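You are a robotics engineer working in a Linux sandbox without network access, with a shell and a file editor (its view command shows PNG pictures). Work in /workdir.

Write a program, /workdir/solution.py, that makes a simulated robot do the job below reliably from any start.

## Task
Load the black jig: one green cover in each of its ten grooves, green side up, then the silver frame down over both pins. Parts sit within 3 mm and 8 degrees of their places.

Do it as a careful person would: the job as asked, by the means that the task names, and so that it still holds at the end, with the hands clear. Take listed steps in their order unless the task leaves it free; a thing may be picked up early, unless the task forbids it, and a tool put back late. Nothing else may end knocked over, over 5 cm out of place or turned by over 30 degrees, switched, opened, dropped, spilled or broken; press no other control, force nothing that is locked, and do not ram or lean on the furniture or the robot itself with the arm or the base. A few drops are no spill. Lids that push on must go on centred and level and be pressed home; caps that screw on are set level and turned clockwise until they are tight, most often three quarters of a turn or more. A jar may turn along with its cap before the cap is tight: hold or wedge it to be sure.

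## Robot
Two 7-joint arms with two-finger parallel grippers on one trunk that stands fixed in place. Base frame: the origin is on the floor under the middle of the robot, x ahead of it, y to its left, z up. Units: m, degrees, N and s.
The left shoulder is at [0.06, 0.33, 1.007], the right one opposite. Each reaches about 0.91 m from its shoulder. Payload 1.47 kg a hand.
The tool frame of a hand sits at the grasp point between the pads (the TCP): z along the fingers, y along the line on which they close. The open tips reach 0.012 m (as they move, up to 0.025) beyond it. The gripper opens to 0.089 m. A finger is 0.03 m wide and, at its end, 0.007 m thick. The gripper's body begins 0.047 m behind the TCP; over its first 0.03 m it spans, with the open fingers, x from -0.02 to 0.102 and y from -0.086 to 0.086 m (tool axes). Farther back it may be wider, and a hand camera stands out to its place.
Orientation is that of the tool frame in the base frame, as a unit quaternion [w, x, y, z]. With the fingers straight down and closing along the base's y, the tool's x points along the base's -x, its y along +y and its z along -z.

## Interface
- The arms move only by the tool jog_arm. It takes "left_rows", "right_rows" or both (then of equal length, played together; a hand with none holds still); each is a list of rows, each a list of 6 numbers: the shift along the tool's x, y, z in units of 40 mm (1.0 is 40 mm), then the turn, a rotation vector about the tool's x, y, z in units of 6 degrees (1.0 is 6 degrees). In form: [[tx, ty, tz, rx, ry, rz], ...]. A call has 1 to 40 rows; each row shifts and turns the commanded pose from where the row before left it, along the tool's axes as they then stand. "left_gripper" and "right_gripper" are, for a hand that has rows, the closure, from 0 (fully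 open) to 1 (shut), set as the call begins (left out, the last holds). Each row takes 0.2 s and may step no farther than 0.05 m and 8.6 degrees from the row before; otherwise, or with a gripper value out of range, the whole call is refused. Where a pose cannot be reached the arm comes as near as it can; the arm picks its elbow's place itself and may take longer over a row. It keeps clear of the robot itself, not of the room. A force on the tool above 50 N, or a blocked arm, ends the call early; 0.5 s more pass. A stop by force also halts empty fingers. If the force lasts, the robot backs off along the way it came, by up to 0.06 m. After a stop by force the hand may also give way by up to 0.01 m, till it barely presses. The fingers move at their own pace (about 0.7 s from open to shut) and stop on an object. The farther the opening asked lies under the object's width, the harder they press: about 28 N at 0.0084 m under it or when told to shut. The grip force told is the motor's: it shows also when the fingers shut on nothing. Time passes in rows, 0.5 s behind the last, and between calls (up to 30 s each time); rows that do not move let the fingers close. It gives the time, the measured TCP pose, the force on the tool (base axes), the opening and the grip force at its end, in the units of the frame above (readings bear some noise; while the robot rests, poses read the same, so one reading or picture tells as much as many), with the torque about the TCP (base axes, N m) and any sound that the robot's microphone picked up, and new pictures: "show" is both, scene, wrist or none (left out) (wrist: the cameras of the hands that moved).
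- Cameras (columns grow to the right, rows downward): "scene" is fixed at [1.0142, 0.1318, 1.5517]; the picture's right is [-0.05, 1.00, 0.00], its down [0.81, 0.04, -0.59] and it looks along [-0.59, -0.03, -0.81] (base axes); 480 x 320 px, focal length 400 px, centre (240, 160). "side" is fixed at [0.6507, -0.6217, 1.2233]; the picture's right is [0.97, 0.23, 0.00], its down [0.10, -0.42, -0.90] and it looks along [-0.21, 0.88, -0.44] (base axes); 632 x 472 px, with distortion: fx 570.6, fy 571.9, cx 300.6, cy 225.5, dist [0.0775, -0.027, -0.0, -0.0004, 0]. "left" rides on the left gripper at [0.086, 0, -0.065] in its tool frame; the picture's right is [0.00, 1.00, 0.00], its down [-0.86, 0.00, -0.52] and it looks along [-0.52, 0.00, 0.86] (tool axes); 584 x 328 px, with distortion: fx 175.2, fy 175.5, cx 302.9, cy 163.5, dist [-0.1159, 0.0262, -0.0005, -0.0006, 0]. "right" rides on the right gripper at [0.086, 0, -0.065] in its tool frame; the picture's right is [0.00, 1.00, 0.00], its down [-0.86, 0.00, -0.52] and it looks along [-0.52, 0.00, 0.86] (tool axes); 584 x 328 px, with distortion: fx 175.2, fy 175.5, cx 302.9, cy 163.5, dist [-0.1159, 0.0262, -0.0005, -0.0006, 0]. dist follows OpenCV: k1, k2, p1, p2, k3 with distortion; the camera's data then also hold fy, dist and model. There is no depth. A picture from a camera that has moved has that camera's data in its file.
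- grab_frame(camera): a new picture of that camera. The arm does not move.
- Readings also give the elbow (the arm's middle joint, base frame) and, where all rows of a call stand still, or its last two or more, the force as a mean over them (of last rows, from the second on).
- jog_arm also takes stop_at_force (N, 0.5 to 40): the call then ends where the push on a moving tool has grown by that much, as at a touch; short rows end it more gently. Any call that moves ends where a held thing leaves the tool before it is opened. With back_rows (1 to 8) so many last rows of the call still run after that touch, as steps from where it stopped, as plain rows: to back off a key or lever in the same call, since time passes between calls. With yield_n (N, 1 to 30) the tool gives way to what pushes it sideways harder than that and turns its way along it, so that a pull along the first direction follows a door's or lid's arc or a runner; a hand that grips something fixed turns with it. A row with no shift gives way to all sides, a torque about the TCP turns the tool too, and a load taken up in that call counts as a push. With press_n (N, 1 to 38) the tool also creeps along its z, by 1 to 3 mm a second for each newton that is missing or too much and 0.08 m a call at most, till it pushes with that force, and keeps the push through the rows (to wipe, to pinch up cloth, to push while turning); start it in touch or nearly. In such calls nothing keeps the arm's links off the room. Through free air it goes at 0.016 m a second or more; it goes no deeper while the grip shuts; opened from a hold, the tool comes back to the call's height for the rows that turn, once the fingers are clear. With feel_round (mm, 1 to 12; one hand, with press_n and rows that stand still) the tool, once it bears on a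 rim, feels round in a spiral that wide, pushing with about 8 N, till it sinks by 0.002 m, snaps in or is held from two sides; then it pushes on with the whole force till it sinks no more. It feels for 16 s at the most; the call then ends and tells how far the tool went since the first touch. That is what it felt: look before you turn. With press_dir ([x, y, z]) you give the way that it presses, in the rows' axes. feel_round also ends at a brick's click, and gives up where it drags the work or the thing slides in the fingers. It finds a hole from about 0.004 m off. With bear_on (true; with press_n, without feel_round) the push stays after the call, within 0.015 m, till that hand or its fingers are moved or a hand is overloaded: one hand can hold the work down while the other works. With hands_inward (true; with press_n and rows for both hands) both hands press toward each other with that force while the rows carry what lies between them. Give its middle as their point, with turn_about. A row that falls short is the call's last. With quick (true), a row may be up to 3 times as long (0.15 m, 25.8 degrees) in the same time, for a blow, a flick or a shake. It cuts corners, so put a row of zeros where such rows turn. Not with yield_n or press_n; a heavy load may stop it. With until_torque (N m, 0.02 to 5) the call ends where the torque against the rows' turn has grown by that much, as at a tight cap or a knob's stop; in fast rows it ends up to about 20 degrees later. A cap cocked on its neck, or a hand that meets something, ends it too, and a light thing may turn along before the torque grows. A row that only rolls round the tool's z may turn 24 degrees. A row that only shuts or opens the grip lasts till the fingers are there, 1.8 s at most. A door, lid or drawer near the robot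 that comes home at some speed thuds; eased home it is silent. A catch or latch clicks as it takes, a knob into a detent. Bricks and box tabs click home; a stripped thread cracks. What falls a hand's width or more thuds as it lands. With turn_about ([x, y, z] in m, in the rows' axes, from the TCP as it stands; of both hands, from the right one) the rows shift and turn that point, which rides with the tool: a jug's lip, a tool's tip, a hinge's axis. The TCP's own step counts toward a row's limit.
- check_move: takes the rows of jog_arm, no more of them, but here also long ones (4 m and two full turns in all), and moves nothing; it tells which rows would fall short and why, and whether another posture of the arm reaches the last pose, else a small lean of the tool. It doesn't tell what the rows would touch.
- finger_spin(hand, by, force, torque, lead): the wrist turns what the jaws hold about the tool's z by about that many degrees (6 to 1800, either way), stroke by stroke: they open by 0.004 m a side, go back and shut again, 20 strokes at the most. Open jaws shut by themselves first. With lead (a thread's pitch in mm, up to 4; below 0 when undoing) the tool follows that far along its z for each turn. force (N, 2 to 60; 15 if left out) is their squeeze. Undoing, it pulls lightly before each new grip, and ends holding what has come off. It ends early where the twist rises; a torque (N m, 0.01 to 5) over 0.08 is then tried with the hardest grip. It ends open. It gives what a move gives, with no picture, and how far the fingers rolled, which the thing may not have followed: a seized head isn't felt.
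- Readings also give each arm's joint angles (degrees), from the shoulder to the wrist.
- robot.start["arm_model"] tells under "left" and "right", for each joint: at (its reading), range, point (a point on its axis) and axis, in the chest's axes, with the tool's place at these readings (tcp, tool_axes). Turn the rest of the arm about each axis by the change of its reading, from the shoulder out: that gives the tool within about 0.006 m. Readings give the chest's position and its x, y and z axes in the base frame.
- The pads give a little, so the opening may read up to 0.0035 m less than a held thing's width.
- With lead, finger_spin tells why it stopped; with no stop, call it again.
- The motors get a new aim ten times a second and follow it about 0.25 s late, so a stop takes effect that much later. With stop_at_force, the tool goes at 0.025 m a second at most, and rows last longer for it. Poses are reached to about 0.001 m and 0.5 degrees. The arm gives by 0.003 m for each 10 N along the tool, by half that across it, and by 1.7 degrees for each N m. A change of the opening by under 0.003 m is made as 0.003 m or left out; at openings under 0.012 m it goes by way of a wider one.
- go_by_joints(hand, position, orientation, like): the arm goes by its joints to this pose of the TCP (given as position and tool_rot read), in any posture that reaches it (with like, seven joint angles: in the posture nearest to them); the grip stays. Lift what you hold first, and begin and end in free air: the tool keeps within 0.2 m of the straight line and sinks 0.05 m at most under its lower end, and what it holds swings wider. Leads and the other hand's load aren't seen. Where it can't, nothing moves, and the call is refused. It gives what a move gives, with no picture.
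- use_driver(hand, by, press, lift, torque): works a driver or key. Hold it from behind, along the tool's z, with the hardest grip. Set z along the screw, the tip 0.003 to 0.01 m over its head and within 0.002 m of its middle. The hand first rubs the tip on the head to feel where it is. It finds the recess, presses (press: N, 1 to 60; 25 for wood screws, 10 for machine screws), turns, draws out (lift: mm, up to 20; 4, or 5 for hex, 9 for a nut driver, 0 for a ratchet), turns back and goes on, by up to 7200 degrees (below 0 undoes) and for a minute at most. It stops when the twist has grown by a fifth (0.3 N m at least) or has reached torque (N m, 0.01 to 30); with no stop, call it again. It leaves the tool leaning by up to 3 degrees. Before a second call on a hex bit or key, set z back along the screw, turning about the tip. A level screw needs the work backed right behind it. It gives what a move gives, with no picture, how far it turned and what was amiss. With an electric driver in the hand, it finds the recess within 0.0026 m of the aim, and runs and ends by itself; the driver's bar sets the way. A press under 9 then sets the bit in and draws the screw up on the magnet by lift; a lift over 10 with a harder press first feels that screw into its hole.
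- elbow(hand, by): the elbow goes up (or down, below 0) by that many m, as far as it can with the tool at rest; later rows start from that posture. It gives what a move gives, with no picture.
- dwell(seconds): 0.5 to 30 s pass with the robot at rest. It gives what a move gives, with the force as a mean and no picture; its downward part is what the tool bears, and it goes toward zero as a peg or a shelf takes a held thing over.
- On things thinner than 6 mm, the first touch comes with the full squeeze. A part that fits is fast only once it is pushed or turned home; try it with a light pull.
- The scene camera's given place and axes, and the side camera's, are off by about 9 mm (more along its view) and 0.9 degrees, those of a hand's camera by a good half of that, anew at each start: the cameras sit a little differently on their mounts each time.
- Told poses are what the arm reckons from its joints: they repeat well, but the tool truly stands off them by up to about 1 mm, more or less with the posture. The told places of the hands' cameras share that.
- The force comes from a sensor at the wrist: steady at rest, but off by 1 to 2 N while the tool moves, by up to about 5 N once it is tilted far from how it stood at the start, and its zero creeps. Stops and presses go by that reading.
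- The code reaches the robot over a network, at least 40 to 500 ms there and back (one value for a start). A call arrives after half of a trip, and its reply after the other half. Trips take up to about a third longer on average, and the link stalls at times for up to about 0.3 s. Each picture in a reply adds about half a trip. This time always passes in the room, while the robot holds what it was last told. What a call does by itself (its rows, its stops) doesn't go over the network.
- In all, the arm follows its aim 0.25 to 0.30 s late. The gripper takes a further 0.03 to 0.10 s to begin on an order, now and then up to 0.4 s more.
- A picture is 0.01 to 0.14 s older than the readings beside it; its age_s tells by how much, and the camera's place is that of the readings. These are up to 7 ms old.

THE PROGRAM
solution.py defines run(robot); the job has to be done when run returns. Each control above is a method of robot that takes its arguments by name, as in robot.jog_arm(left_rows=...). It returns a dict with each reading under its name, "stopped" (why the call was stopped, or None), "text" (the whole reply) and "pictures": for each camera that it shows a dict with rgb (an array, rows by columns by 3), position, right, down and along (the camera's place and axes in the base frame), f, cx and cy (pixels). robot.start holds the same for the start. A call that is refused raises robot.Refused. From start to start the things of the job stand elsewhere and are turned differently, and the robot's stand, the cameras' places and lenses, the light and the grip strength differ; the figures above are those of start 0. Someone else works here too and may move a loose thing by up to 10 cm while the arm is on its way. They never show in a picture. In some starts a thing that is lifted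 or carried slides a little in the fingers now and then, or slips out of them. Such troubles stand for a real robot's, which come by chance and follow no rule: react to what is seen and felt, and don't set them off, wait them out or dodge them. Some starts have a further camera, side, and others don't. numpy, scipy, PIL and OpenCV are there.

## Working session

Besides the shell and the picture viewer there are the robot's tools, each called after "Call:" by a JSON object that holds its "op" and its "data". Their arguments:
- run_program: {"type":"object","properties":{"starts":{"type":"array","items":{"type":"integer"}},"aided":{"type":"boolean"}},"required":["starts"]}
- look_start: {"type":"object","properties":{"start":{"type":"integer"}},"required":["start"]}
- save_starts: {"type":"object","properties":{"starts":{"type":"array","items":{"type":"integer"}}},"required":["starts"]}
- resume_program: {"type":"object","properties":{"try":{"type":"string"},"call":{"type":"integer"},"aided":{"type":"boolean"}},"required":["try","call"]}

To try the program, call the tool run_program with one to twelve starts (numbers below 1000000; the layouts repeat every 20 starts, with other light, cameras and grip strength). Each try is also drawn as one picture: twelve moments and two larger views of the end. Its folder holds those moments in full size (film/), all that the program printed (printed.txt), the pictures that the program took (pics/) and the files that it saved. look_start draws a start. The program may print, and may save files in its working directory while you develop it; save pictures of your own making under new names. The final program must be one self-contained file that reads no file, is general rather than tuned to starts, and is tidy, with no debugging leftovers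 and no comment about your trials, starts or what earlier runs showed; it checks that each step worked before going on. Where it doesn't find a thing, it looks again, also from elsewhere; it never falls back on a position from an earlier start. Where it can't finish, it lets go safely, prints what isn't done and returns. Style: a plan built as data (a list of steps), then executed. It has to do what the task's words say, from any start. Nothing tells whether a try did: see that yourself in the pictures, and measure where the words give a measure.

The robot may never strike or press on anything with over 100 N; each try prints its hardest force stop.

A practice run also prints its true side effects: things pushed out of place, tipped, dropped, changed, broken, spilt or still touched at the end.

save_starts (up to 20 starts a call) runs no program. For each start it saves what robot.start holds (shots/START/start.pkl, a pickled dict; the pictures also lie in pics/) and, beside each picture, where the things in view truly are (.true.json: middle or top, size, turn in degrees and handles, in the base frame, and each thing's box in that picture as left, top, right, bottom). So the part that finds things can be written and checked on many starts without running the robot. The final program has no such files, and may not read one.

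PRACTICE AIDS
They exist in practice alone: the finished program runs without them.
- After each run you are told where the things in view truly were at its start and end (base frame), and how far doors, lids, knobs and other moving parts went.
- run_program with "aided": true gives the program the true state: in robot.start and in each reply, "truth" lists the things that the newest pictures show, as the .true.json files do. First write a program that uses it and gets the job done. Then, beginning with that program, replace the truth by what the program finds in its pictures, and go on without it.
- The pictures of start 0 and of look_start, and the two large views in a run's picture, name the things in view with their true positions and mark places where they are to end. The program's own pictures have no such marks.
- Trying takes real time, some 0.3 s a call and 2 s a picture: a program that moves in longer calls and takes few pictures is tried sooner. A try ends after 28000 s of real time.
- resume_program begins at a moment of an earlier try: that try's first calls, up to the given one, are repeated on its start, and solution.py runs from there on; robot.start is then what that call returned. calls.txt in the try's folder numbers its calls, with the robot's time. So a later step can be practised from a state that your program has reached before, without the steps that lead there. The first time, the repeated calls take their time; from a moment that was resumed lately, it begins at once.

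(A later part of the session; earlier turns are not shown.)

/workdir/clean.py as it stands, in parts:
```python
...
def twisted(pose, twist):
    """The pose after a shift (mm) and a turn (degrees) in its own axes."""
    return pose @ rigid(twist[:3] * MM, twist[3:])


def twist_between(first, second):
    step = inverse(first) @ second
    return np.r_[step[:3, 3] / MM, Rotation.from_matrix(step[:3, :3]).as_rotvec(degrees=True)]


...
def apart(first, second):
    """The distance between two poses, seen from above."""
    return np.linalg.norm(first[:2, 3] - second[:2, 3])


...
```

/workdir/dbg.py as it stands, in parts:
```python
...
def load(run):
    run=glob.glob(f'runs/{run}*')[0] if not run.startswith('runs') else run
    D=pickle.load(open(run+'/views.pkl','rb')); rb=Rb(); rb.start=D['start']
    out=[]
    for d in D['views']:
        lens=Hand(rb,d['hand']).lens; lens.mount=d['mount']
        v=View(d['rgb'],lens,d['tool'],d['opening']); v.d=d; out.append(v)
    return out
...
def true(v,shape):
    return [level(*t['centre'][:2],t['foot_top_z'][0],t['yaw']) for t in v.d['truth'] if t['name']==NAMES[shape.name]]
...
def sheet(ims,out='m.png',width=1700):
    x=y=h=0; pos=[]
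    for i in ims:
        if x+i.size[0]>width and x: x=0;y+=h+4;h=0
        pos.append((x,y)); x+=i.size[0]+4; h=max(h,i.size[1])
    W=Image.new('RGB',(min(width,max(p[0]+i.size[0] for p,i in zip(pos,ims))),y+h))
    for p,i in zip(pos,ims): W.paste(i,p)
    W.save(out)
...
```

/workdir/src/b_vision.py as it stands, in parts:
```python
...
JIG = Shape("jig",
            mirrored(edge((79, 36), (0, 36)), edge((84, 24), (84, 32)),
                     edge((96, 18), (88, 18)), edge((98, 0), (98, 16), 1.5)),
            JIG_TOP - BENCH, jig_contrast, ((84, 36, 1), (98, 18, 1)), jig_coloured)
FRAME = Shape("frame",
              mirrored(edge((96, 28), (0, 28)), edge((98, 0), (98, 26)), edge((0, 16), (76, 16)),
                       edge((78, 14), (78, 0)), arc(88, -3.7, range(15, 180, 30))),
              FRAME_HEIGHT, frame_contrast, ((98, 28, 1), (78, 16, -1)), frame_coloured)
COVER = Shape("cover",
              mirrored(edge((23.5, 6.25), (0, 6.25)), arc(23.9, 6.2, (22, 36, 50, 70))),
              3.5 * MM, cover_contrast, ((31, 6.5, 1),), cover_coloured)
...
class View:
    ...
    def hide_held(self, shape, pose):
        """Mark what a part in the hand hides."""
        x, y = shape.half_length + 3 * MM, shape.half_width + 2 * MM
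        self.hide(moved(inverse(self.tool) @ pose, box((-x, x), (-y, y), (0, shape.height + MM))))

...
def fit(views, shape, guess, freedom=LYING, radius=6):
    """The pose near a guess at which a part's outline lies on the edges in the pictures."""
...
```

```bash
cd /workdir; cat src/e_job.py
```

```text
# ---------------------------------------------------------------- the job

LEFT, RIGHT = 0, 1
EMPTY, SEATED, ASTRAY = "empty", "seated", "astray"
WORK_AREA = level(0.64, 0.05, BENCH, 0), (0.30, 0.52)
PARKING = [tool_for(level(0.35, y, 1.0, 0), 0, FULL_OPENING) for y in (0.5, -0.5)]
LOOKOUTS = [(LEFT, 0.60, 0.14), (RIGHT, 0.60, -0.10), (LEFT, 0.52, 0.28), (LEFT, 0.66, 0.02),
            (RIGHT, 0.50, -0.02), (RIGHT, 0.66, -0.24), (LEFT, 0.68, 0.34)]
OVERVIEW = Stance(0, 24, 0.07, 0.13)
CLOSE_UP = Stance(0, 18, 0.065, 0.005)
ALL_ROUND = [Stance(0, 26, 0.08, 0.07), Stance(-35, 8, 0.06, 0.03), Stance(-65, 14, 0.01, 0.005),
             Stance(5, 20, 0.035, 0.005), Stance(65, 14, 0.01, 0.005), Stance(35, 8, 0.06, 0.03)]
COVER_DROP = 6.4 * MM
ASIDE = 70 * MM

# A part in a hand: its pose in the tool frame, and the route that it is on.
Load = namedtuple("Load", "shape pose route")


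def hovering(part):
    return at_height(part, max(CLEAR, part[2, 3] + 15 * MM))


def groove_state(view, jig, number):
    groove = groove_pose(jig, number)
    if colour_share(view, COVER, groove) < 0.3:
        return EMPTY
    found = fit([view], COVER, groove, LYING, 5)
    along, across, _, _, _, turn = abs(twist_between(groove, found.pose))
    return SEATED if is_sure(found, 0.3) and along < 2.5 and across < 0.85 and turn < 2 else ASTRAY


class Job:
    """The steps of the job, and what is known about the parts."""

    def __init__(self, robot):
        self.hands = [Hand(robot, "left"), Hand(robot, "right")]
        self.lookouts = list(LOOKOUTS)
        self.load = None
        self.forget()

    def forget(self):
        self.jig, self.grooves, self.covers, self.overviews = None, {}, [], []

    # -------- the hands' turns

    def park(self, hand):
        parking = PARKING[self.hands.index(hand)]
        if not is_near(hand.pose, parking, 10 * MM, 5):
            hand.rise(CLEAR + 20 * MM - hand.tip_height)
            hand.move(parking, 40 * MM)

    def park_both(self):
        for hand in self.hands:
            self.park(hand)

    def call(self, hand):
        """Give the bench to one hand."""
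        self.park(self.hands[1 - self.hands.index(hand)])
        return hand

    def nearest_hand(self, place):
        return min(self.hands, key=lambda hand: np.linalg.norm(place[:3, 3] - hand.shoulder))

    # -------- getting to know the hands

    def calibrate(self, side):
        """Feel for the bench, then find how the camera sits on the hand."""
        hand = self.call(self.hands[side])
        hand.lens.mount = hand.told_mount
        for x, y in [place for owner, *place in self.lookouts if owner == side]:
            view = hand.look_at(level(x, y, BENCH, 0), OVERVIEW)
            parts = [(shape, search(view, shape, *WORK_AREA)) for shape in (JIG, FRAME)]
            parts = [(shape, pose) for shape, pose in parts if pose is not None]
            if parts:
                break
        else:
            raise Trouble("neither the jig nor the frame was found")
        shape, pose = min(parts, key=lambda part: np.linalg.norm(part[1][:3, 3] - hand.shoulder))
        self.feel_bench(hand, view, pose)
        seen = []
        for stance in ALL_ROUND:
            view = hand.look_at(pose, stance._replace(yaw=stance.yaw + hand.outward(pose)))
            fitted = search(view, shape, pose, (0.14, 0.14))
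            if fitted is not None:
                seen.append((view, turned_like(fitted, pose)))
        if len(seen) < len(ALL_ROUND) - 2 or calibrate_mount(hand.lens, shape, seen) > 0.6:
            raise Trouble(f"the {hand.name} camera's pictures of the {shape.name} do not agree")

    def feel_bench(self, hand, view, part):
        """Touch a bare spot near a part, to learn at what reading the fingertips meet the bench."""
        plan = Plan(view, WORK_AREA[0], *WORK_AREA[1], 3 * MM)
        bare = (bench_coloured(plan.rgb) > 0.8) & plan.seen
        room = cv2.distanceTransform(bare.astype(np.uint8), cv2.DIST_L2, 3) * plan.cell
        merit = 6 * np.minimum(room, 45 * MM) - np.linalg.norm(plan.points - part[:3, 3], axis=-1)
        for cell in np.argsort(-merit, axis=None):
            spot = level(*plan.points.reshape(-1, 3)[cell], 0)
            touch = tool_for(spot @ rigid((-12 * MM, 0, 0)), 12, COVER_WIDTH)
            if room.flat[cell] > 25 * MM and spot[0, 3] < part[0, 3] and hand.stretch(touch) < EASY_STRETCH:
                break
        else:
            raise Trouble("no bare bench was found to feel")
        hand.open_to(COVER_WIDTH)
        hand.move(shifted(touch, (0, 0, CLEAR - BENCH)))
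        touched = (hand.feel_toward(shifted(touch, (0, 0, 8 * MM)))
                   or hand.feel_toward(shifted(touch, (0, 0, -8 * MM)), MM))
        error = hand.tip_height - BENCH
        hand.rise(CLEAR - hand.tip_height)
        under = Plan(hand.look_at(spot, CLOSE_UP), spot, 16 * MM, 15 * MM, MM)
        green = np.mean(under.rgb[..., 1] > under.rgb[..., 0] + 12)
        if not touched or abs(error) > 6 * MM or green < 0.97:
            raise Trouble("the bench was not felt where it was seen")
        hand.height_error += error

    # -------- finding the parts

    def survey(self):
        """Pictures from high above the bench, each taken when it is first needed."""
        for number, (side, x, y) in enumerate(self.lookouts):
            if number == len(self.overviews):
                self.overviews.append(self.call(self.hands[side]).look_at(level(x, y, BENCH, 0), OVERVIEW))
            yield self.overviews[number]

    def find(self, shape):
        for view in self.survey():
            pose = search(view, shape, *WORK_AREA)
            if pose is not None:
                return at_height(pose, BENCH)
        raise Trouble(f"the {shape.name} was not found")

    def follow_jig(self, view):
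        """Bring the jig's pose up to date; it is loose and may have been moved."""
        found = fit([view], JIG, self.jig)
        if not is_sure(found):
            pose = search(view, JIG, self.jig, (0.22, 0.18))
            if pose is None:
                raise Trouble("the jig is not where it was")
            found = fit([view], JIG, turned_like(at_height(pose, BENCH), self.jig))
        self.jig = found.pose

    def look_at_jig(self):
        hand = self.call(self.nearest_hand(self.jig))
        yaw = hand.outward(self.jig) + wrapped(heading(self.jig) + 90 - hand.outward(self.jig), 180)
        return hand.look_at(self.jig, CLOSE_UP._replace(yaw=yaw))

    def inspect_grooves(self):
        if self.jig is None:
            self.jig = self.find(JIG)
        view = self.look_at_jig()
        self.follow_jig(view)
        self.grooves = {number: groove_state(view, self.jig, number) for number in range(GROOVES)}

    def grooves_that_are(self, *states):
        return [number for number, state in self.grooves.items() if state in states]

    def find_covers(self):
        taken = [groove_pose(self.jig, number) for number in self.grooves_that_are(SEATED)]
        for view in self.survey():
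            for pose in search_covers(view, *WORK_AREA, taken):
                if all(apart(pose, known) > 20 * MM for known in self.covers):
                    self.covers.append(pose)
            if len(self.covers) + len(taken) >= GROOVES:
                break
        if not self.covers:
            raise Trouble("no loose cover was found")

    def sight(self, view, shape, near):
        """Where a part lies that the hand hovers over."""
        if shape is FRAME:
            pose = search(view, FRAME, near, (0.22, 0.18))
            if pose is not None:
                return turned_like(fit([view], FRAME, at_height(pose, BENCH)).pose, near)
        else:
            taken = [groove_pose(self.jig, number) for number in self.grooves_that_are(SEATED)]
            poses = search_covers(view, near, (0.06, 0.03), taken)
            if poses:
                pose = fit([view], COVER, min(poses, key=lambda pose: apart(pose, near)), LYING_ANY_HEIGHT).pose
                z = min((RAIL_TOP, BENCH), key=lambda z: abs(z - pose[2, 3]))
                return turned_like(fit([view], COVER, at_height(pose, z)).pose, near)
        raise Trouble(f"the {shape.name} is not where it was")

    # -------- taking and carrying

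    def pick(self, shape, grips, source, goal):
        route = best_route(self.hands, grips, source, goal)
        if route is None:
            raise Trouble(f"no hand can take the {shape.name} to the jig")
        hand, grip, part = self.call(route.hand), route.grip, route.start
        hand.open_to(grip.approach)
        hand.move(hovering(part) @ grip.tool)
        part = self.sight(hand.look(), shape, part)
        if not is_near(at_height(part, route.start[2, 3]), route.start, 8 * MM, 8):
            return self.pick(shape, grips, part, goal)
        hand.move(hovering(part) @ grip.tool)
        if hand.feel_toward(part @ grip.tool) and (hand.pose @ inverse(grip.tool))[2, 3] > part[2, 3] + 1.5 * MM:
            raise Trouble(f"the fingers met something on their way to the {shape.name}")
        hand.settle(part @ grip.tool)
        hand.open_to(grip.width - 4.3 * MM if shape is COVER else 0)
        self.load = Load(shape, inverse(grip.tool), route._replace(start=part))
        self.overviews = []
        self.check_grip()
        hand.rise(hovering(part)[2, 3] - part[2, 3])
        self.check_grip()
        return hand

    def is_holding(self):
        route = self.load.route
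        return abs(route.hand.opening - route.grip.width) < 2 * MM

    def check_grip(self):
        if not self.is_holding():
            raise Trouble(f"the {self.load.shape.name} is not in the fingers")

    def sight_load(self):
        """Measure how the part sits in the hand, and where the jig is."""
        shape, pose, route = self.load
        view = route.hand.look()
        self.check_grip()
        found = fit([view], shape, view.tool @ pose, LYING if shape is COVER else ANYHOW, 7)
        if not is_sure(found, 0.3):
            raise Trouble(f"the {shape.name} has shifted in the fingers")
        self.load = Load(shape, inverse(view.tool) @ found.pose, route)
        view.hide_held(shape, found.pose)
        return view

    def tool_to_put(self, part):
        return turned_like(part, self.load.route.end) @ inverse(self.load.pose)

    def bring_to_jig(self, goal_of):
        """Carry the load to the jig's side, look from there, and go on to above its place."""
        hand = self.load.route.hand
        for _ in range(3):
            before, above = self.jig, self.tool_to_put(hovering(goal_of(self.jig)))
            beside = [hand.within_reach(shifted(above, side * self.jig[:3, 1])) for side in (ASIDE, -ASIDE)]
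            hand.move(min(beside, key=lambda tool: apart(tool @ hand.lens.mount, self.jig)
                          + 0.2 * hand.stretch(tool)))
            self.follow_jig(self.sight_load())
            if is_near(before, self.jig, 15 * MM, 10):
                break
        above = self.tool_to_put(hovering(goal_of(self.jig)))
        if not np.isfinite(hand.strain(above)):
            raise Trouble(f"the jig is out of the {hand.name} hand's reach")
        hand.move(above)

    def let_go(self):
        route, self.load = self.load.route, None
        route.hand.open_to(route.grip.release)
        route.hand.rise(max(CLEAR + 2 * MM - route.hand.tip_height, 10 * MM))

    def recover(self):
        """Put back what a hand holds, lift the hands off the parts and forget where these were."""
        if self.load is not None:
            hand, start = self.load.route.hand, self.load.route.start
            if self.is_holding():
                hand.rise(CLEAR - hand.tip_height)
                hand.move(hovering(start) @ inverse(self.load.pose))
                hand.feel_toward(start @ inverse(self.load.pose), 2 * MM)
            self.let_go()
        for hand in self.hands:
            hand.rise(CLEAR - hand.tip_height)
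        self.forget()
        self.lookouts.append(self.lookouts.pop(0))

    # -------- the covers

    def load_covers(self, count):
        """See to it that so many covers are seated."""
        if not self.grooves:
            self.inspect_grooves()
        while self.grooves_that_are(ASTRAY) or len(self.grooves_that_are(SEATED)) < count:
            if self.grooves_that_are(ASTRAY):
                raise Trouble("a cover is astray")
            self.load_next_groove()

    def load_next_groove(self):
        """Work from the left hand's side to the right hand's, on the jig and among the covers."""
        def rightness(pose):
            return -np.linalg.norm(pose[:3, 3] - self.hands[RIGHT].shoulder)

        if not self.covers:
            self.find_covers()
        number = min(self.grooves_that_are(EMPTY), key=lambda k: rightness(groove_pose(self.jig, k)))
        self.covers.sort(key=lambda pose: -pose[1, 3])

        def release_pose(jig):
            return shifted(groove_pose(jig, number), (0, 0, COVER_DROP))

        grips = cover_grips(beside_pin=number in (0, GROOVES - 1))
        hand = self.pick(COVER, grips, self.covers.pop(0), release_pose(self.jig))
        self.bring_to_jig(release_pose)
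        if hand.feel_toward(self.tool_to_put(release_pose(self.jig))):
            raise Trouble("the hand met something above the groove")
        before = self.jig
        self.follow_jig(self.sight_load())
        if not is_near(before, self.jig, 3 * MM, 2):
            raise Trouble("the jig has been moved")
        hand.settle(self.tool_to_put(release_pose(self.jig)))
        self.check_grip()
        self.let_go()
        view = hand.look()
        self.follow_jig(view)
        self.grooves[number] = groove_state(view, self.jig, number)
        if self.grooves[number] == EMPTY:
            raise Trouble("the cover is not in its groove")

    def check_covers(self):
        self.inspect_grooves()
        self.load_covers(GROOVES)

    # -------- the frame

    def seat_frame(self):
        def seat(jig):
            return at_height(jig, FRAME_SEAT)

        if self.jig is None:
            self.check_covers()
        hand = self.pick(FRAME, frame_grips(), self.find(FRAME), seat(self.jig))
        self.bring_to_jig(seat)
        self.sight_load()
        hand.settle(self.tool_to_put(at_height(self.jig, PIN_TOP + 3 * MM)))
        hand.feel_toward(self.tool_to_put(at_height(self.jig, FRAME_SEAT - MM)), MM, 4)
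        if (hand.pose @ self.load.pose)[2, 3] > FRAME_SEAT + 3 * MM:
            raise Trouble("the frame did not go down over the pins")
        self.check_grip()
        self.let_go()
        self.check_frame()

    def check_frame(self):
        view = self.look_at_jig()
        seat = at_height(self.jig, FRAME_SEAT)
        found = fit([view], FRAME, seat, ANYHOW)
        if not (is_sure(found) and is_near(seat, found.pose, 2.5 * MM, 2)):
            raise Trouble("the frame is not seated")


Step = namedtuple("Step", "what action arguments")
TRIES = 5

PLAN = [
    Step("turn the hands to the bench", Job.park_both, ()),
    Step("calibrate the right hand", Job.calibrate, (RIGHT,)),
    Step("calibrate the left hand", Job.calibrate, (LEFT,)),
    *[Step(f"seat cover {count}", Job.load_covers, (count,)) for count in range(1, GROOVES + 1)],
    Step("check all ten covers", Job.check_covers, ()),
    Step("put the frame over the pins", Job.seat_frame, ()),
    Step("take the hands clear", Job.park_both, ()),
]


def carry_out(job, step, robot):
    """Try a step a few times. Returns whether it worked."""
    for _ in range(TRIES):
        try:
            step.action(job, *step.arguments)
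            return True
        except (Trouble, robot.Refused) as trouble:
            print(f"{step.what}: {trouble}")
        try:
            job.recover()
        except (Trouble, robot.Refused) as trouble:
            print(f"making room for another try: {trouble}")
    return False


def run(robot):
    job = Job(robot)
    for number, step in enumerate(PLAN):
        if not carry_out(job, step, robot):
            carry_out(job, PLAN[-1], robot)
            print("Not done: " + "; ".join(step.what for step in PLAN[number:-1]))
            return
    print("Done: ten covers are seated and the frame is down over both pins.")
```

```bash
cd /workdir; cat src/z_debug.py; cat dbg.py; cat tr.sh; ls runs
```

```text
# ================= practice logging (not part of the final program)
import pickle, sys, time as _time, traceback
_LOG, _VIEWS, _OUT = [], [], open("debug.txt", "w")
_STATE = {"truth": [], "t": 0, "calls": 0}
def _say(*a):
    print(f"[{_STATE['t']:.0f}s c{_STATE['calls']}]", *a, file=_OUT, flush=True)
def _r(x, n=1):
    return np.round(np.asarray(x, float), n).tolist()
_NAMES = {"jig": "black grooved jig", "frame": "hold-down frame", "cover": "green cover"}
def _true(shape, pose, truth=None):
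    ts = [t for t in (truth if truth is not None else _STATE["truth"]) if t["name"] == _NAMES[shape.name]]
    if not ts: return ""
    t = min(ts, key=lambda t: np.linalg.norm(np.array(t["centre"][:2]) - pose[:2, 3]))
    return f"err {_r((pose[:3,3]-[*t['centre'][:2], t['foot_top_z'][0]])*1e3)} {wrapped(heading(pose)-t['yaw'],180):.1f} tilt {t['tilt']}"
_play = Hand.play
def _play2(self, rows, **o):
    s = _play(self, rows, **o)
    _STATE["t"] = self.reply["time_s"]; _STATE["calls"] += 1 + (len(rows) - 1) // 40
    if self.reply.get("truth"): _STATE["truth"] = self.reply["truth"]
    if s: _say("STOP", self.name, _r(self.pose[:3, 3], 4), "tip", round(self.tip_height, 4), self.reading("ft_force"), self.opening, s[:150])
    return s
Hand.play = _play2
_look = Hand.look
def _look2(self):
    v = _look(self); v.number = len(_VIEWS)
    _VIEWS.append(dict(hand=self.name, rgb=np.asarray(self.reply["pictures"][self.name]["rgb"], np.uint8), tool=v.tool, opening=v.opening,
                       mount=self.lens.mount, truth=self.reply.get("truth"), by=sys._getframe(1).f_code.co_name, call=_STATE["calls"], q=self.reading("joint angles")))
    _say("look", v.number, self.name, _VIEWS[-1]["by"], _r(v.tool[:3, 3], 3), f"yaw {heading(v.tool):.0f} lean {tilt(v.tool):.0f} w {self.opening} F {self.reading('grasp_force')}", self.reading("joint angles"))
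    return v
Hand.look = _look2
_fit = fit
def fit(views, shape, guess, freedom=LYING, radius=6):
    f = _fit(views, shape, guess, freedom, radius)
    by = sys._getframe(1).f_code.co_name
    if by not in ("<listcomp>", "search_covers"):
        _say("   fit", by, shape.name, "v", views[0].number, _r(f.pose[:3, 3], 4), f"{heading(f.pose):.1f} tilt {tilt(f.pose):.1f} moved", _r(twist_between(guess, f.pose), 2), f"s{f.support:.2f} v{f.shown:.2f}", _true(shape, f.pose))
    return f
_cal = calibrate_mount
def calibrate_mount(lens, shape, seen):
    told = lens.mount; m = _cal(lens, shape, seen)
    _say("CAL", shape.name, len(seen), _r((lens.mount - told)[:3, 3] * 1e3, 2), _r(twist_between(told, lens.mount)[3:], 2), "misfit", round(m, 2))
    return m
_gs = groove_state
def groove_state(view, jig, number):
    s = _gs(view, jig, number)
    if s != EMPTY: _say("   groove", number, s)
    return s
_recover = Job.recover
def _recover2(self):
    _say("RECOVER"); return _recover(self)
Job.recover = _recover2
_init = Trouble.__init__
def _init2(self, *a):
    _say("TROUBLE", *a); Exception.__init__(self, *a)
Trouble.__init__ = _init2
_run = run
def run(robot):
    try:
        _run(robot)
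    except Exception:
        print(traceback.format_exc()[-900:])
    finally:
        pickle.dump(dict(views=_VIEWS, start=robot.start), open("views.pkl", "wb"))
exec(open('clean.py').read())
import pickle,glob,sys
from PIL import Image
class Rb: pass
def load(run):
    run=glob.glob(f'runs/{run}*')[0] if not run.startswith('runs') else run
    D=pickle.load(open(run+'/views.pkl','rb')); rb=Rb(); rb.start=D['start']
    out=[]
    for d in D['views']:
        lens=Hand(rb,d['hand']).lens; lens.mount=d['mount']
        v=View(d['rgb'],lens,d['tool'],d['opening']); v.d=d; out.append(v)
    return out
NAMES={"jig": "black grooved jig", "frame": "hold-down frame", "cover": "green cover"}
def true(v,shape):
    return [level(*t['centre'][:2],t['foot_top_z'][0],t['yaw']) for t in v.d['truth'] if t['name']==NAMES[shape.name]]
def draw(v,items,scale=5,margin=14,radius=3,size=None):
    im=cv2.resize(v.d['rgb'],None,fx=scale,fy=scale,interpolation=cv2.INTER_CUBIC); allp=[]
    for shape,pose in items:
        e=find_edges(v,shape,pose,radius); px=v.project(moved(pose,np.c_[shape.outline[:,:2],np.full(len(shape.outline),shape.height)])); allp.append(px)
        P=lambda p: tuple(np.round((p+0.5)*scale-0.5).astype(int).tolist())
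        for p,s in zip(px,e.shown): cv2.circle(im,P(p),1,(255,0,0) if s else (0,0,255),-1)
        for p in e.pixels: cv2.circle(im,P(p),1,(255,255,0),-1)
    a=np.vstack(allp); lo=np.maximum(a.min(0)-margin,0).astype(int)*scale; hi=(a.max(0)+margin).astype(int)*scale
    return Image.fromarray(im[lo[1]:hi[1],lo[0]:hi[0]])
def sheet(ims,out='m.png',width=1700):
    x=y=h=0; pos=[]
    for i in ims:
        if x+i.size[0]>width and x: x=0;y+=h+4;h=0
        pos.append((x,y)); x+=i.size[0]+4; h=max(h,i.size[1])
    W=Image.new('RGB',(min(width,max(p[0]+i.size[0] for p,i in zip(pos,ims))),y+h))
    for p,i in zip(pos,ims): W.paste(i,p)
    W.save(out)
def raw(v,s=1.45): return Image.fromarray(cv2.resize(v.d['rgb'],None,fx=s,fy=s,interpolation=cv2.INTER_CUBIC))
#!/bin/bash
# usage: tr.sh run-prefix [lines before]
for d in runs/$1*; do echo "== $d"; grep -B${2:-4} TROUBLE $d/debug.txt | cut -c1-215; grep -E "CAL|STOP" $d/debug.txt | cut -c1-150; done
002_start1
003_start2
004_start2
005_start2
006_start2
007_start2
008_start2
009_start1
009_start14
009_start2
009_start8
```

View /workdir/start0/pics/000_scene.png

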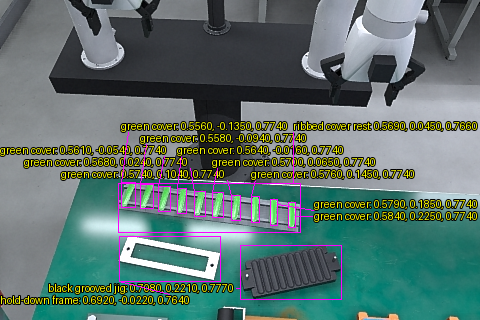

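```bash
cd /workdir; grep -n "" runs/009_start1/debug.txt | sed -n 95,150p | cut -c1-220; ls runs/009_start1 runs/009_start1/film | head -40
```

```text
95:[252s c117]    fit follow_jig jig v 41 [0.6201, 0.2249, 0.76] 176.6 tilt 0.0 moved [1.29, 0.03, -0.0, 0.0, 0.0, -0.22] s0.66 v1.00 err [0.1, 0.9, -0.0] -0.4 tilt 0
96:[264s c121] look 42 right look_at [0.439, -0.02, 0.949] yaw -0 lean 24 w 0.0889 F 0.1 [-27.4, -16.7, 69.6, 133.3, -1.4, 34.8, 45.1]
97:[276s c125] look 43 left pick [0.61, 0.14, 0.828] yaw -4 lean 12 w 0.0236 F 0.0 [62.7, 34.4, -46.7, 110.7, 34.5, 37.3, -6.2]
98:[276s c125]    fit sight cover v 43 [0.5901, 0.1398, 0.7715] -3.4 tilt 0.0 moved [-0.25, -0.02, -0.46, -0.0, 0.0, 0.01] s0.83 v1.00 err [0.1, 0.8, -0.5] -0.4 tilt 0
99:[276s c125]    fit sight cover v 43 [0.5904, 0.1398, 0.772] -3.4 tilt 0.0 moved [0.23, 0.01, -0.0, -0.0, -0.0, -0.01] s0.83 v1.00 err [0.4, 0.8, -0.0] -0.4 tilt 0
100:[295s c136] look 44 left sight_load [0.689, 0.271, 0.831] yaw -93 lean 12 w 0.0133 F 18.9 [18.8, 42.5, -23.8, 82.5, 31.9, 62.2, -108.8]
101:[295s c136]    fit sight_load cover v 44 [0.6906, 0.2901, 0.8025] -93.6 tilt 0.0 moved [0.01, 0.39, -0.0, -0.0, -0.0, -0.32] s0.83 v0.75 err [0.6, 1.1, 0.5] -0.6 tilt 1
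102:[295s c136]    fit follow_jig jig v 44 [0.6201, 0.2253, 0.76] 176.6 tilt 0.0 moved [0.05, -0.44, -0.0, -0.0, 0.0, -0.04] s0.70 v1.00 err [0.1, 1.3, -0.0] -0.4 tilt 0
103:[300s c139] look 45 left sight_load [0.685, 0.203, 0.808] yaw -93 lean 12 w 0.0133 F 19.5 [24.5, 44.5, -22.7, 83.1, 33.2, 58.4, -103.8]
104:[300s c139]    fit sight_load cover v 45 [0.6862, 0.2216, 0.7797] -93.2 tilt 0.0 moved [0.4, 0.06, -0.0, -0.0, -0.0, 0.37] s0.74 v0.78 err [0.2, 0.6, -0.3] -0.2 tilt 1
105:[300s c139]    fit follow_jig jig v 45 [0.6213, 0.225, 0.76] 176.7 tilt 0.0 moved [-1.22, 0.21, -0.0, 0.0, 0.0, 0.1] s0.58 v0.69 err [1.3, 1.0, -0.0] -0.3 tilt 0
106:[310s c147] look 46 left load_next_groove [0.687, 0.203, 0.832] yaw -93 lean 12 w 0.0182 F 0.1 [24.6, 42.8, -23.2, 81.9, 31.4, 60.8, -102.2]
107:[310s c147]    fit follow_jig jig v 46 [0.6207, 0.2251, 0.76] 176.7 tilt 0.0 moved [0.64, -0.02, -0.0, -0.0, 0.0, 0.01] s0.75 v0.64 err [0.7, 1.1, -0.0] -0.3 tilt 0
108:[310s c147]    fit groove_state cover v 46 [0.6869, 0.2227, 0.773] -94.3 tilt 0.0 moved [-1.42, -0.37, 0.0, -0.0, -0.0, -1.01] s0.67 v1.00 err [0.9, 1.7, 0.0] -0.3 tilt 0
109:[310s c147]    groove 0 seated
110:[317s c150] look 47 left pick [0.591, 0.101, 0.831] yaw -2 lean 12 w 0.0243 F 0.0 [68.7, 33.9, -48.1, 111.7, 33.9, 37.2, 0.0]
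111:[317s c150]    fit sight cover v 47 [0.5864, 0.1001, 0.772] -1.4 tilt 0.0 moved [0.12, 0.0, 0.02, -0.0, -0.0, -0.02] s0.67 v1.00 err [0.4, 1.1, 0.0] -0.4 tilt 0
112:[317s c150]    fit sight cover v 47 [0.5863, 0.1001, 0.772] -1.4 tilt 0.0 moved [-0.07, 0.01, -0.0, 0.0, -0.0, -0.01] s0.83 v1.00 err [0.3, 1.1, -0.0] -0.4 tilt 0
113:[330s c156] look 48 left sight_load [0.676, 0.288, 0.831] yaw -93 lean 12 w 0.0133 F 19.4 [18.8, 39.6, -24.5, 87.4, 31.8, 60.3, -111.0]
114:[330s c156]    fit sight_load cover v 48 [0.6767, 0.2917, 0.8026] -93.5 tilt 0.4 moved [-0.12, 0.25, 0.0, -0.0, 0.0, -0.42] s0.67 v1.00 err [0.7, 0.7, -0.4] -0.5 tilt 1
115:[330s c156]    fit follow_jig jig v 48 [0.6202, 0.225, 0.76] 176.7 tilt 0.0 moved [0.46, 0.08, 0.0, -0.0, -0.0, 0.01] s0.66 v1.00 err [0.2, 1.0, -0.0] -0.3 tilt 0
116:[335s c159] look 49 left sight_load [0.671, 0.219, 0.807] yaw -93 lean 12 w 0.0133 F 19.4 [24.5, 41.4, -23.1, 88.7, 33.4, 56.0, -105.8]
117:[335s c159]    fit sight_load cover v 49 [0.6717, 0.2219, 0.7784] -93.2 tilt 0.3 moved [0.09, -0.05, 0.0, -0.0, 0.0, -0.01] s0.75 v0.97 err [0.7, 0.9, -0.6] -0.2 tilt 1
118:[335s c159]    fit follow_jig jig v 49 [0.6203, 0.225, 0.76] 176.6 tilt 0.0 moved [-0.1, 0.01, -0.0, 0.0, 0.0, -0.06] s0.47 v0.71 err [0.3, 1.0, -0.0] -0.4 tilt 0
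119:[345s c167] look 50 left load_next_groove [0.671, 0.219, 0.832] yaw -93 lean 12 w 0.0175 F 0.0 [24.9, 39.1, -23.7, 88.1, 31.4, 58.3, -104.1]
120:[345s c167]    fit follow_jig jig v 50 [0.62, 0.225, 0.76] 176.7 tilt 0.0 moved [0.32, 0.04, -0.0, 0.0, -0.0, 0.09] s0.72 v0.84 err [-0.0, 1.0, -0.0] -0.3 tilt 0
121:[345s c167]    fit groove_state cover v 50 [0.6721, 0.2223, 0.773] -94.4 tilt 0.0 moved [-0.33, 0.36, 0.0, 0.0, 0.0, -1.11] s0.75 v1.00 err [0.1, 1.3, -0.0] -0.4 tilt 0
122:[345s c167]    groove 1 seated
123:[352s c170] look 51 left pick [0.588, 0.06, 0.831] yaw -1 lean 12 w 0.0236 F 0.1 [71.1, 36.8, -47.8, 107.4, 33.2, 39.5, 6.6]
124:[352s c170]    fit sight cover v 51 [0.5829, 0.0599, 0.7709] -1.2 tilt 0.0 moved [-0.57, 0.02, -1.07, 0.0, 0.0, -0.16] s0.75 v1.00 err [-1.1, 0.9, -1.1] -0.2 tilt 0
125:[352s c170]    fit sight cover v 51 [0.5835, 0.0599, 0.772] -1.0 tilt 0.0 moved [0.58, -0.01, -0.0, 0.0, -0.0, 0.17] s0.83 v1.00 err [-0.5, 0.9, -0.0] -0.0 tilt 0
126:[366s c177] look 52 left sight_load [0.66, 0.289, 0.83] yaw -93 lean 12 w 0.0133 F 17.0 [19.9, 37.1, -25.0, 91.6, 31.4, 59.1, -111.4]
127:[366s c177]    fit sight_load cover v 52 [0.6608, 0.2922, 0.8022] -93.0 tilt 0.2 moved [-0.05, 0.24, -0.0, -0.0, -0.0, 0.12] s0.92 v0.82 err [-0.2, 1.2, -0.8] 0.0 tilt 1
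128:[366s c177]    fit follow_jig jig v 52 [0.6199, 0.225, 0.76] 176.8 tilt 0.0 moved [0.1, -0.02, 0.0, 0.0, -0.0, 0.05] s0.45 v1.00 err [-0.1, 1.0, -0.0] -0.2 tilt 0
129:[366s c177]    fit search jig v 52 [0.6196, 0.2251, 0.7605] 176.8 tilt 0.0 moved [-1.58, -0.04, 0.54, 0.0, -0.0, 0.07] s0.55 v1.00 err [-0.4, 1.1, 0.5] -0.2 tilt 0
130:[366s c177]    fit follow_jig jig v 52 [0.6199, 0.225, 0.76] 176.8 tilt 0.0 moved [-0.33, 0.02, 0.0, 0.0, -0.0, -0.03] s0.43 v1.00 err [-0.1, 1.0, 0.0] -0.2 tilt 0
131:[372s c180] look 53 left sight_load [0.656, 0.22, 0.808] yaw -93 lean 12 w 0.0133 F 16.5 [25.8, 38.8, -23.7, 92.8, 32.7, 54.8, -106.1]
132:[372s c180]    fit sight_load cover v 53 [0.6564, 0.2237, 0.7799] -93.2 tilt 0.4 moved [0.02, -0.03, -0.0, -0.0, -0.0, -0.19] s0.75 v0.80 err [0.4, 0.7, -0.1] -0.2 tilt 1
133:[372s c180]    fit follow_jig jig v 53 [0.6203, 0.2249, 0.76] 176.7 tilt 0.0 moved [-0.37, 0.08, -0.0, -0.0, 0.0, -0.05] s0.55 v0.68 err [0.3, 0.9, -0.0] -0.3 tilt 0
134:[382s c188] look 54 left load_next_groove [0.657, 0.22, 0.832] yaw -93 lean 12 w 0.0175 F 0.0 [25.5, 36.7, -23.8, 91.9, 31.4, 57.6, -105.0]
135:[382s c188]    fit follow_jig jig v 54 [0.6202, 0.2249, 0.76] 176.7 tilt 0.0 moved [0.09, 0.02, -0.0, 0.0, -0.0, -0.03] s0.48 v0.80 err [0.2, 0.9, -0.0] -0.3 tilt 0
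136:[382s c188]    fit groove_state cover v 54 [0.6575, 0.2229, 0.773] -94.3 tilt 0.0 moved [-0.14, 0.38, 0.0, -0.0, 0.0, -0.99] s0.58 v1.00 err [0.5, 0.9, -0.0] -0.3 tilt 0
137:[382s c188]    groove 2 seated
138:[388s c191] look 55 left pick [0.586, 0.02, 0.83] yaw -4 lean 12 w 0.0236 F 0.1 [71.9, 39.3, -46.0, 102.9, 32.5, 40.9, 8.1]
139:[388s c191]    fit sight cover v 55 [0.5825, 0.0194, 0.7722] -3.8 tilt 0.0 moved [0.08, 0.01, 0.21, 0.0, -0.0, -0.02] s0.75 v1.00 err [0.5, 1.4, 0.2] -0.8 tilt 0
140:[388s c191]    fit sight cover v 55 [0.5824, 0.0194, 0.772] -3.8 tilt 0.0 moved [-0.07, -0.03, -0.0, 0.0, -0.0, -0.02] s0.88 v1.00 err [0.4, 1.4, -0.0] -0.8 tilt 0
141:[402s c198] look 56 left sight_load [0.648, 0.29, 0.83] yaw -94 lean 13 w 0.0133 F 16.6 [20.1, 34.7, -24.8, 95.5, 31.7, 57.6, -112.9]
142:[402s c198]    fit sight_load cover v 56 [0.6483, 0.2931, 0.8016] -94.3 tilt 0.6 moved [-0.36, 0.28, 0.0, 0.0, 0.0, -0.61] s0.75 v0.97 err [0.3, 1.1, 0.6] -0.3 tilt 1
143:[402s c198]    fit follow_jig jig v 56 [0.62, 0.225, 0.76] 176.6 tilt 0.0 moved [0.16, -0.14, -0.0, 0.0, 0.0, -0.06] s0.64 v1.00 err [0.0, 1.0, -0.0] -0.4 tilt 0
144:[407s c201] look 57 left sight_load [0.642, 0.221, 0.808] yaw -93 lean 11 w 0.0133 F 15.8 [27.2, 36.1, -24.0, 97.4, 32.6, 52.5, -106.0]
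145:[407s c201]    fit sight_load cover v 57 [0.6428, 0.2246, 0.7799] -93.2 tilt 0.6 moved [0.05, -0.02, 0.0, -0.0, 0.0, -0.06] s0.80 v0.88 err [0.8, 0.6, -0.1] -0.2 tilt 1
146:[407s c201]    fit follow_jig jig v 57 [0.6197, 0.2251, 0.76] 176.6 tilt 0.0 moved [0.33, 0.01, 0.0, 0.0, -0.0, 0.01] s0.68 v0.64 err [-0.3, 1.1, -0.0] -0.4 tilt 0
147:[418s c209] look 58 left load_next_groove [0.641, 0.22, 0.832] yaw -93 lean 12 w 0.0175 F 0.0 [27.2, 33.7, -24.3, 96.9, 30.8, 55.0, -105.0]
148:[418s c209]    fit follow_jig jig v 58 [0.6199, 0.225, 0.76] 176.6 tilt 0.0 moved [-0.23, 0.06, -0.0, 0.0, 0.0, 0.03] s0.57 v0.80 err [-0.1, 1.0, -0.0] -0.4 tilt 0
149:[418s c209]    fit groove_state cover v 58 [0.6421, 0.2237, 0.773] -93.7 tilt 0.0 moved [-0.03, 0.05, 0.0, 0.0, 0.0, -0.33] s0.83 v1.00 err [0.1, 1.7, -0.0] -0.7 tilt 0
150:[418s c209]    groove 3 seated
runs/009_start1:
calls.txt
debug.txt
film
film.png
pics
printed.txt
solution.py
views.pkl

runs/009_start1/film:
00_0s.png
01_26s.png
02_66s.png
03_92s.png
04_124s.png
05_175s.png
06_219s.png
07_310s.png
08_387s.png
09_481s.png
10_659s.png
11_728s.png
```

```bash
cd /workdir; cat > t_jig.py <<'EOF'
exec(open('dbg.py').read())
import sys
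runs=['009_start1','009_start2','009_start8','009_start14']
runs=[g for r in runs for g in glob.glob('runs/'+r)]
DATA={r:load(r) for r in runs}
def jig_views(vs):
    out=[]
    last=None
    for n,v in enumerate(vs):
        t=true(v,JIG)
        if not t: continue
        fr=true(v,FRAME)
        if fr and apart(fr[0],t[0])<0.02: continue
        h=v.tool[2,3]
        kind=v.d['by']
        if kind=='sight_load':
            kind='aside' if h>0.815 else 'low'
            covs=true(v,COVER)
            c=[c for c in covs if apart(c,v.tool)<0.04 and c[2,3]>0.776]
            if v.opening<0.016 and c: v.hide_held(COVER,max(c,key=lambda c:c[2,3]))
            elif fr: v.hide_held(FRAME,fr[0]); kind='frame_'+kind
        if kind=='pick': continue
        if kind=='look_at':
            if apart(v.tool,t[0])>0.13: continue
        out.append((n,kind,v,t[0]))
    return out
JV={r:jig_views(vs) for r,vs in DATA.items()}
def evaluate(verbose=False):
    rng=np.random.default_rng(0); res={}
    for r,items in JV.items():
        rows=[]
        for n,kind,v,t in items:
            g=twisted(t,np.r_[rng.uniform(-1.5,1.5,2),0,0,0,rng.uniform(-.5,.5)])
            f=fit([v],JIG,g)
            e=twist_between(t,f.pose)
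            rows.append((n,kind,v.d['hand'],e[0],e[1],e[5],f.support,f.shown))
        for hand in ('left','right'):
            good=[x for x in rows if x[2]==hand and x[1] in('aside',)]
            if not good: continue
            med=np.median([x[3:6] for x in good],axis=0)
            for x in rows:
                if x[2]==hand and x[1]!='look_at' or (x[2]==hand and x[0]>30):
                    res.setdefault(x[1],[]).append((r[5:],x[0],*(np.array(x[3:6])-med),x[6],x[7]))
    for k,L in res.items():
        a=np.array([x[2:] for x in L]); 
        print(f"{k:18s} n={len(L):3d} along rms {np.sqrt((a[:,0]**2).mean()):.2f} max {abs(a[:,0]).max():.2f} across rms {np.sqrt((a[:,1]**2).mean()):.2f} max {abs(a[:,1]).max():.2f} yaw max {abs(a[:,2]).max():.2f} support mean {a[:,3].mean():.2f} min {a[:,3].min():.2f}")
        if verbose:
            for x in L:
                if abs(x[2])>0.7 or abs(x[3])>1 or x[5]<0.45: print('    ',x[:2],np.round(x[2:],2))
if __name__=='__main__': evaluate(True)
EOF
python t_jig.py
```

```text
look_at            n= 15 along rms 3.06 max 5.79 across rms 1.80 max 4.72 yaw max 2.96 support mean 0.50 min 0.12
     ('009_start1', 31) [ 3.31 -1.84 -0.7   0.39  1.  ]
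     ('009_start1', 33) [-1.23  1.07  2.96  0.12  0.57]
     ('009_start1', 34) [ 1.84  2.43 -0.05  0.36  1.  ]
     ('009_start1', 35) [ 5.03  4.72 -0.6   0.29  0.93]
     ('009_start1', 36) [-4.7   1.36 -0.49  0.49  0.59]
     ('009_start1', 37) [ 5.79  3.41 -0.5   0.3   1.  ]
     ('009_start1', 38) [-5.66 -0.16 -0.5   0.44  0.55]
     ('009_start1', 39) [ 3.47 -1.54 -0.75  0.34  1.  ]
aside              n= 41 along rms 0.15 max 0.41 across rms 0.18 max 0.68 yaw max 0.16 support mean 0.68 min 0.45
     ('009_start14', 57) [-0.35 -0.68  0.04  0.45  1.  ]
low                n= 41 along rms 0.97 max 4.75 across rms 0.22 max 0.65 yaw max 0.27 support mean 0.63 min 0.32
     ('009_start1', 45) [-1.31 -0.18  0.02  0.58  0.69]
     ('009_start1', 61) [ 0.6  -0.2   0.05  0.36  0.61]
     ('009_start1', 77) [0.02 0.23 0.03 0.42 0.74]
     ('009_start1', 81) [-2.24  0.58 -0.27  0.67  0.57]
     ('009_start2', 42) [-0.05  0.21 -0.03  0.32  0.61]
     ('009_start2', 46) [ 0.43 -0.03 -0.1   0.42  0.64]
     ('009_start2', 58) [-1.94 -0.52  0.13  0.66  0.5 ]
     ('009_start8', 21) [4.75 0.65 0.11 0.64 0.5 ]
     ('009_start14', 20) [ 0.92  0.17 -0.23  0.55  0.55]
     ('009_start14', 58) [ 1.27  0.   -0.13  0.68  0.55]
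load_next_groove   n= 40 along rms 0.55 max 1.70 across rms 0.24 max 0.50 yaw max 0.48 support mean 0.67 min 0.38
     ('009_start1', 46) [-0.73 -0.21  0.07  0.78  0.64]
     ('009_start1', 54) [-0.11  0.01  0.05  0.45  0.8 ]
     ('009_start1', 82) [-1.7   0.01 -0.48  0.64  0.52]
     ('009_start2', 43) [-1.09  0.25  0.05  0.38  0.8 ]
     ('009_start2', 51) [ 1.02  0.09 -0.03  0.44  0.82]
     ('009_start2', 59) [-1.09 -0.04  0.15  0.68  0.57]
     ('009_start14', 21) [ 1.52  0.02 -0.29  0.64  0.59]
frame_aside        n=  4 along rms 0.41 max 0.51 across rms 0.45 max 0.67 yaw max 0.31 support mean 0.69 min 0.45
     ('009_start1', 87) [ 0.19 -0.09 -0.13  0.45  1.  ]
```

```bash
cd /workdir; cat > t1.py <<'EOF'
exec(open('t_jig.py').read().split("if __name__")[0])
ims=[]
for r,n in [('009_start1',34),('009_start1',61),('009_start8',21),('009_start2',42)]:
    item=[x for x in JV['runs/'+r] if x[0]==n][0]
    v,t=item[2],item[3]
    ims.append(raw(v,1.45))
sheet(ims)
EOF
python t1.py
```

```text
(no output)
```

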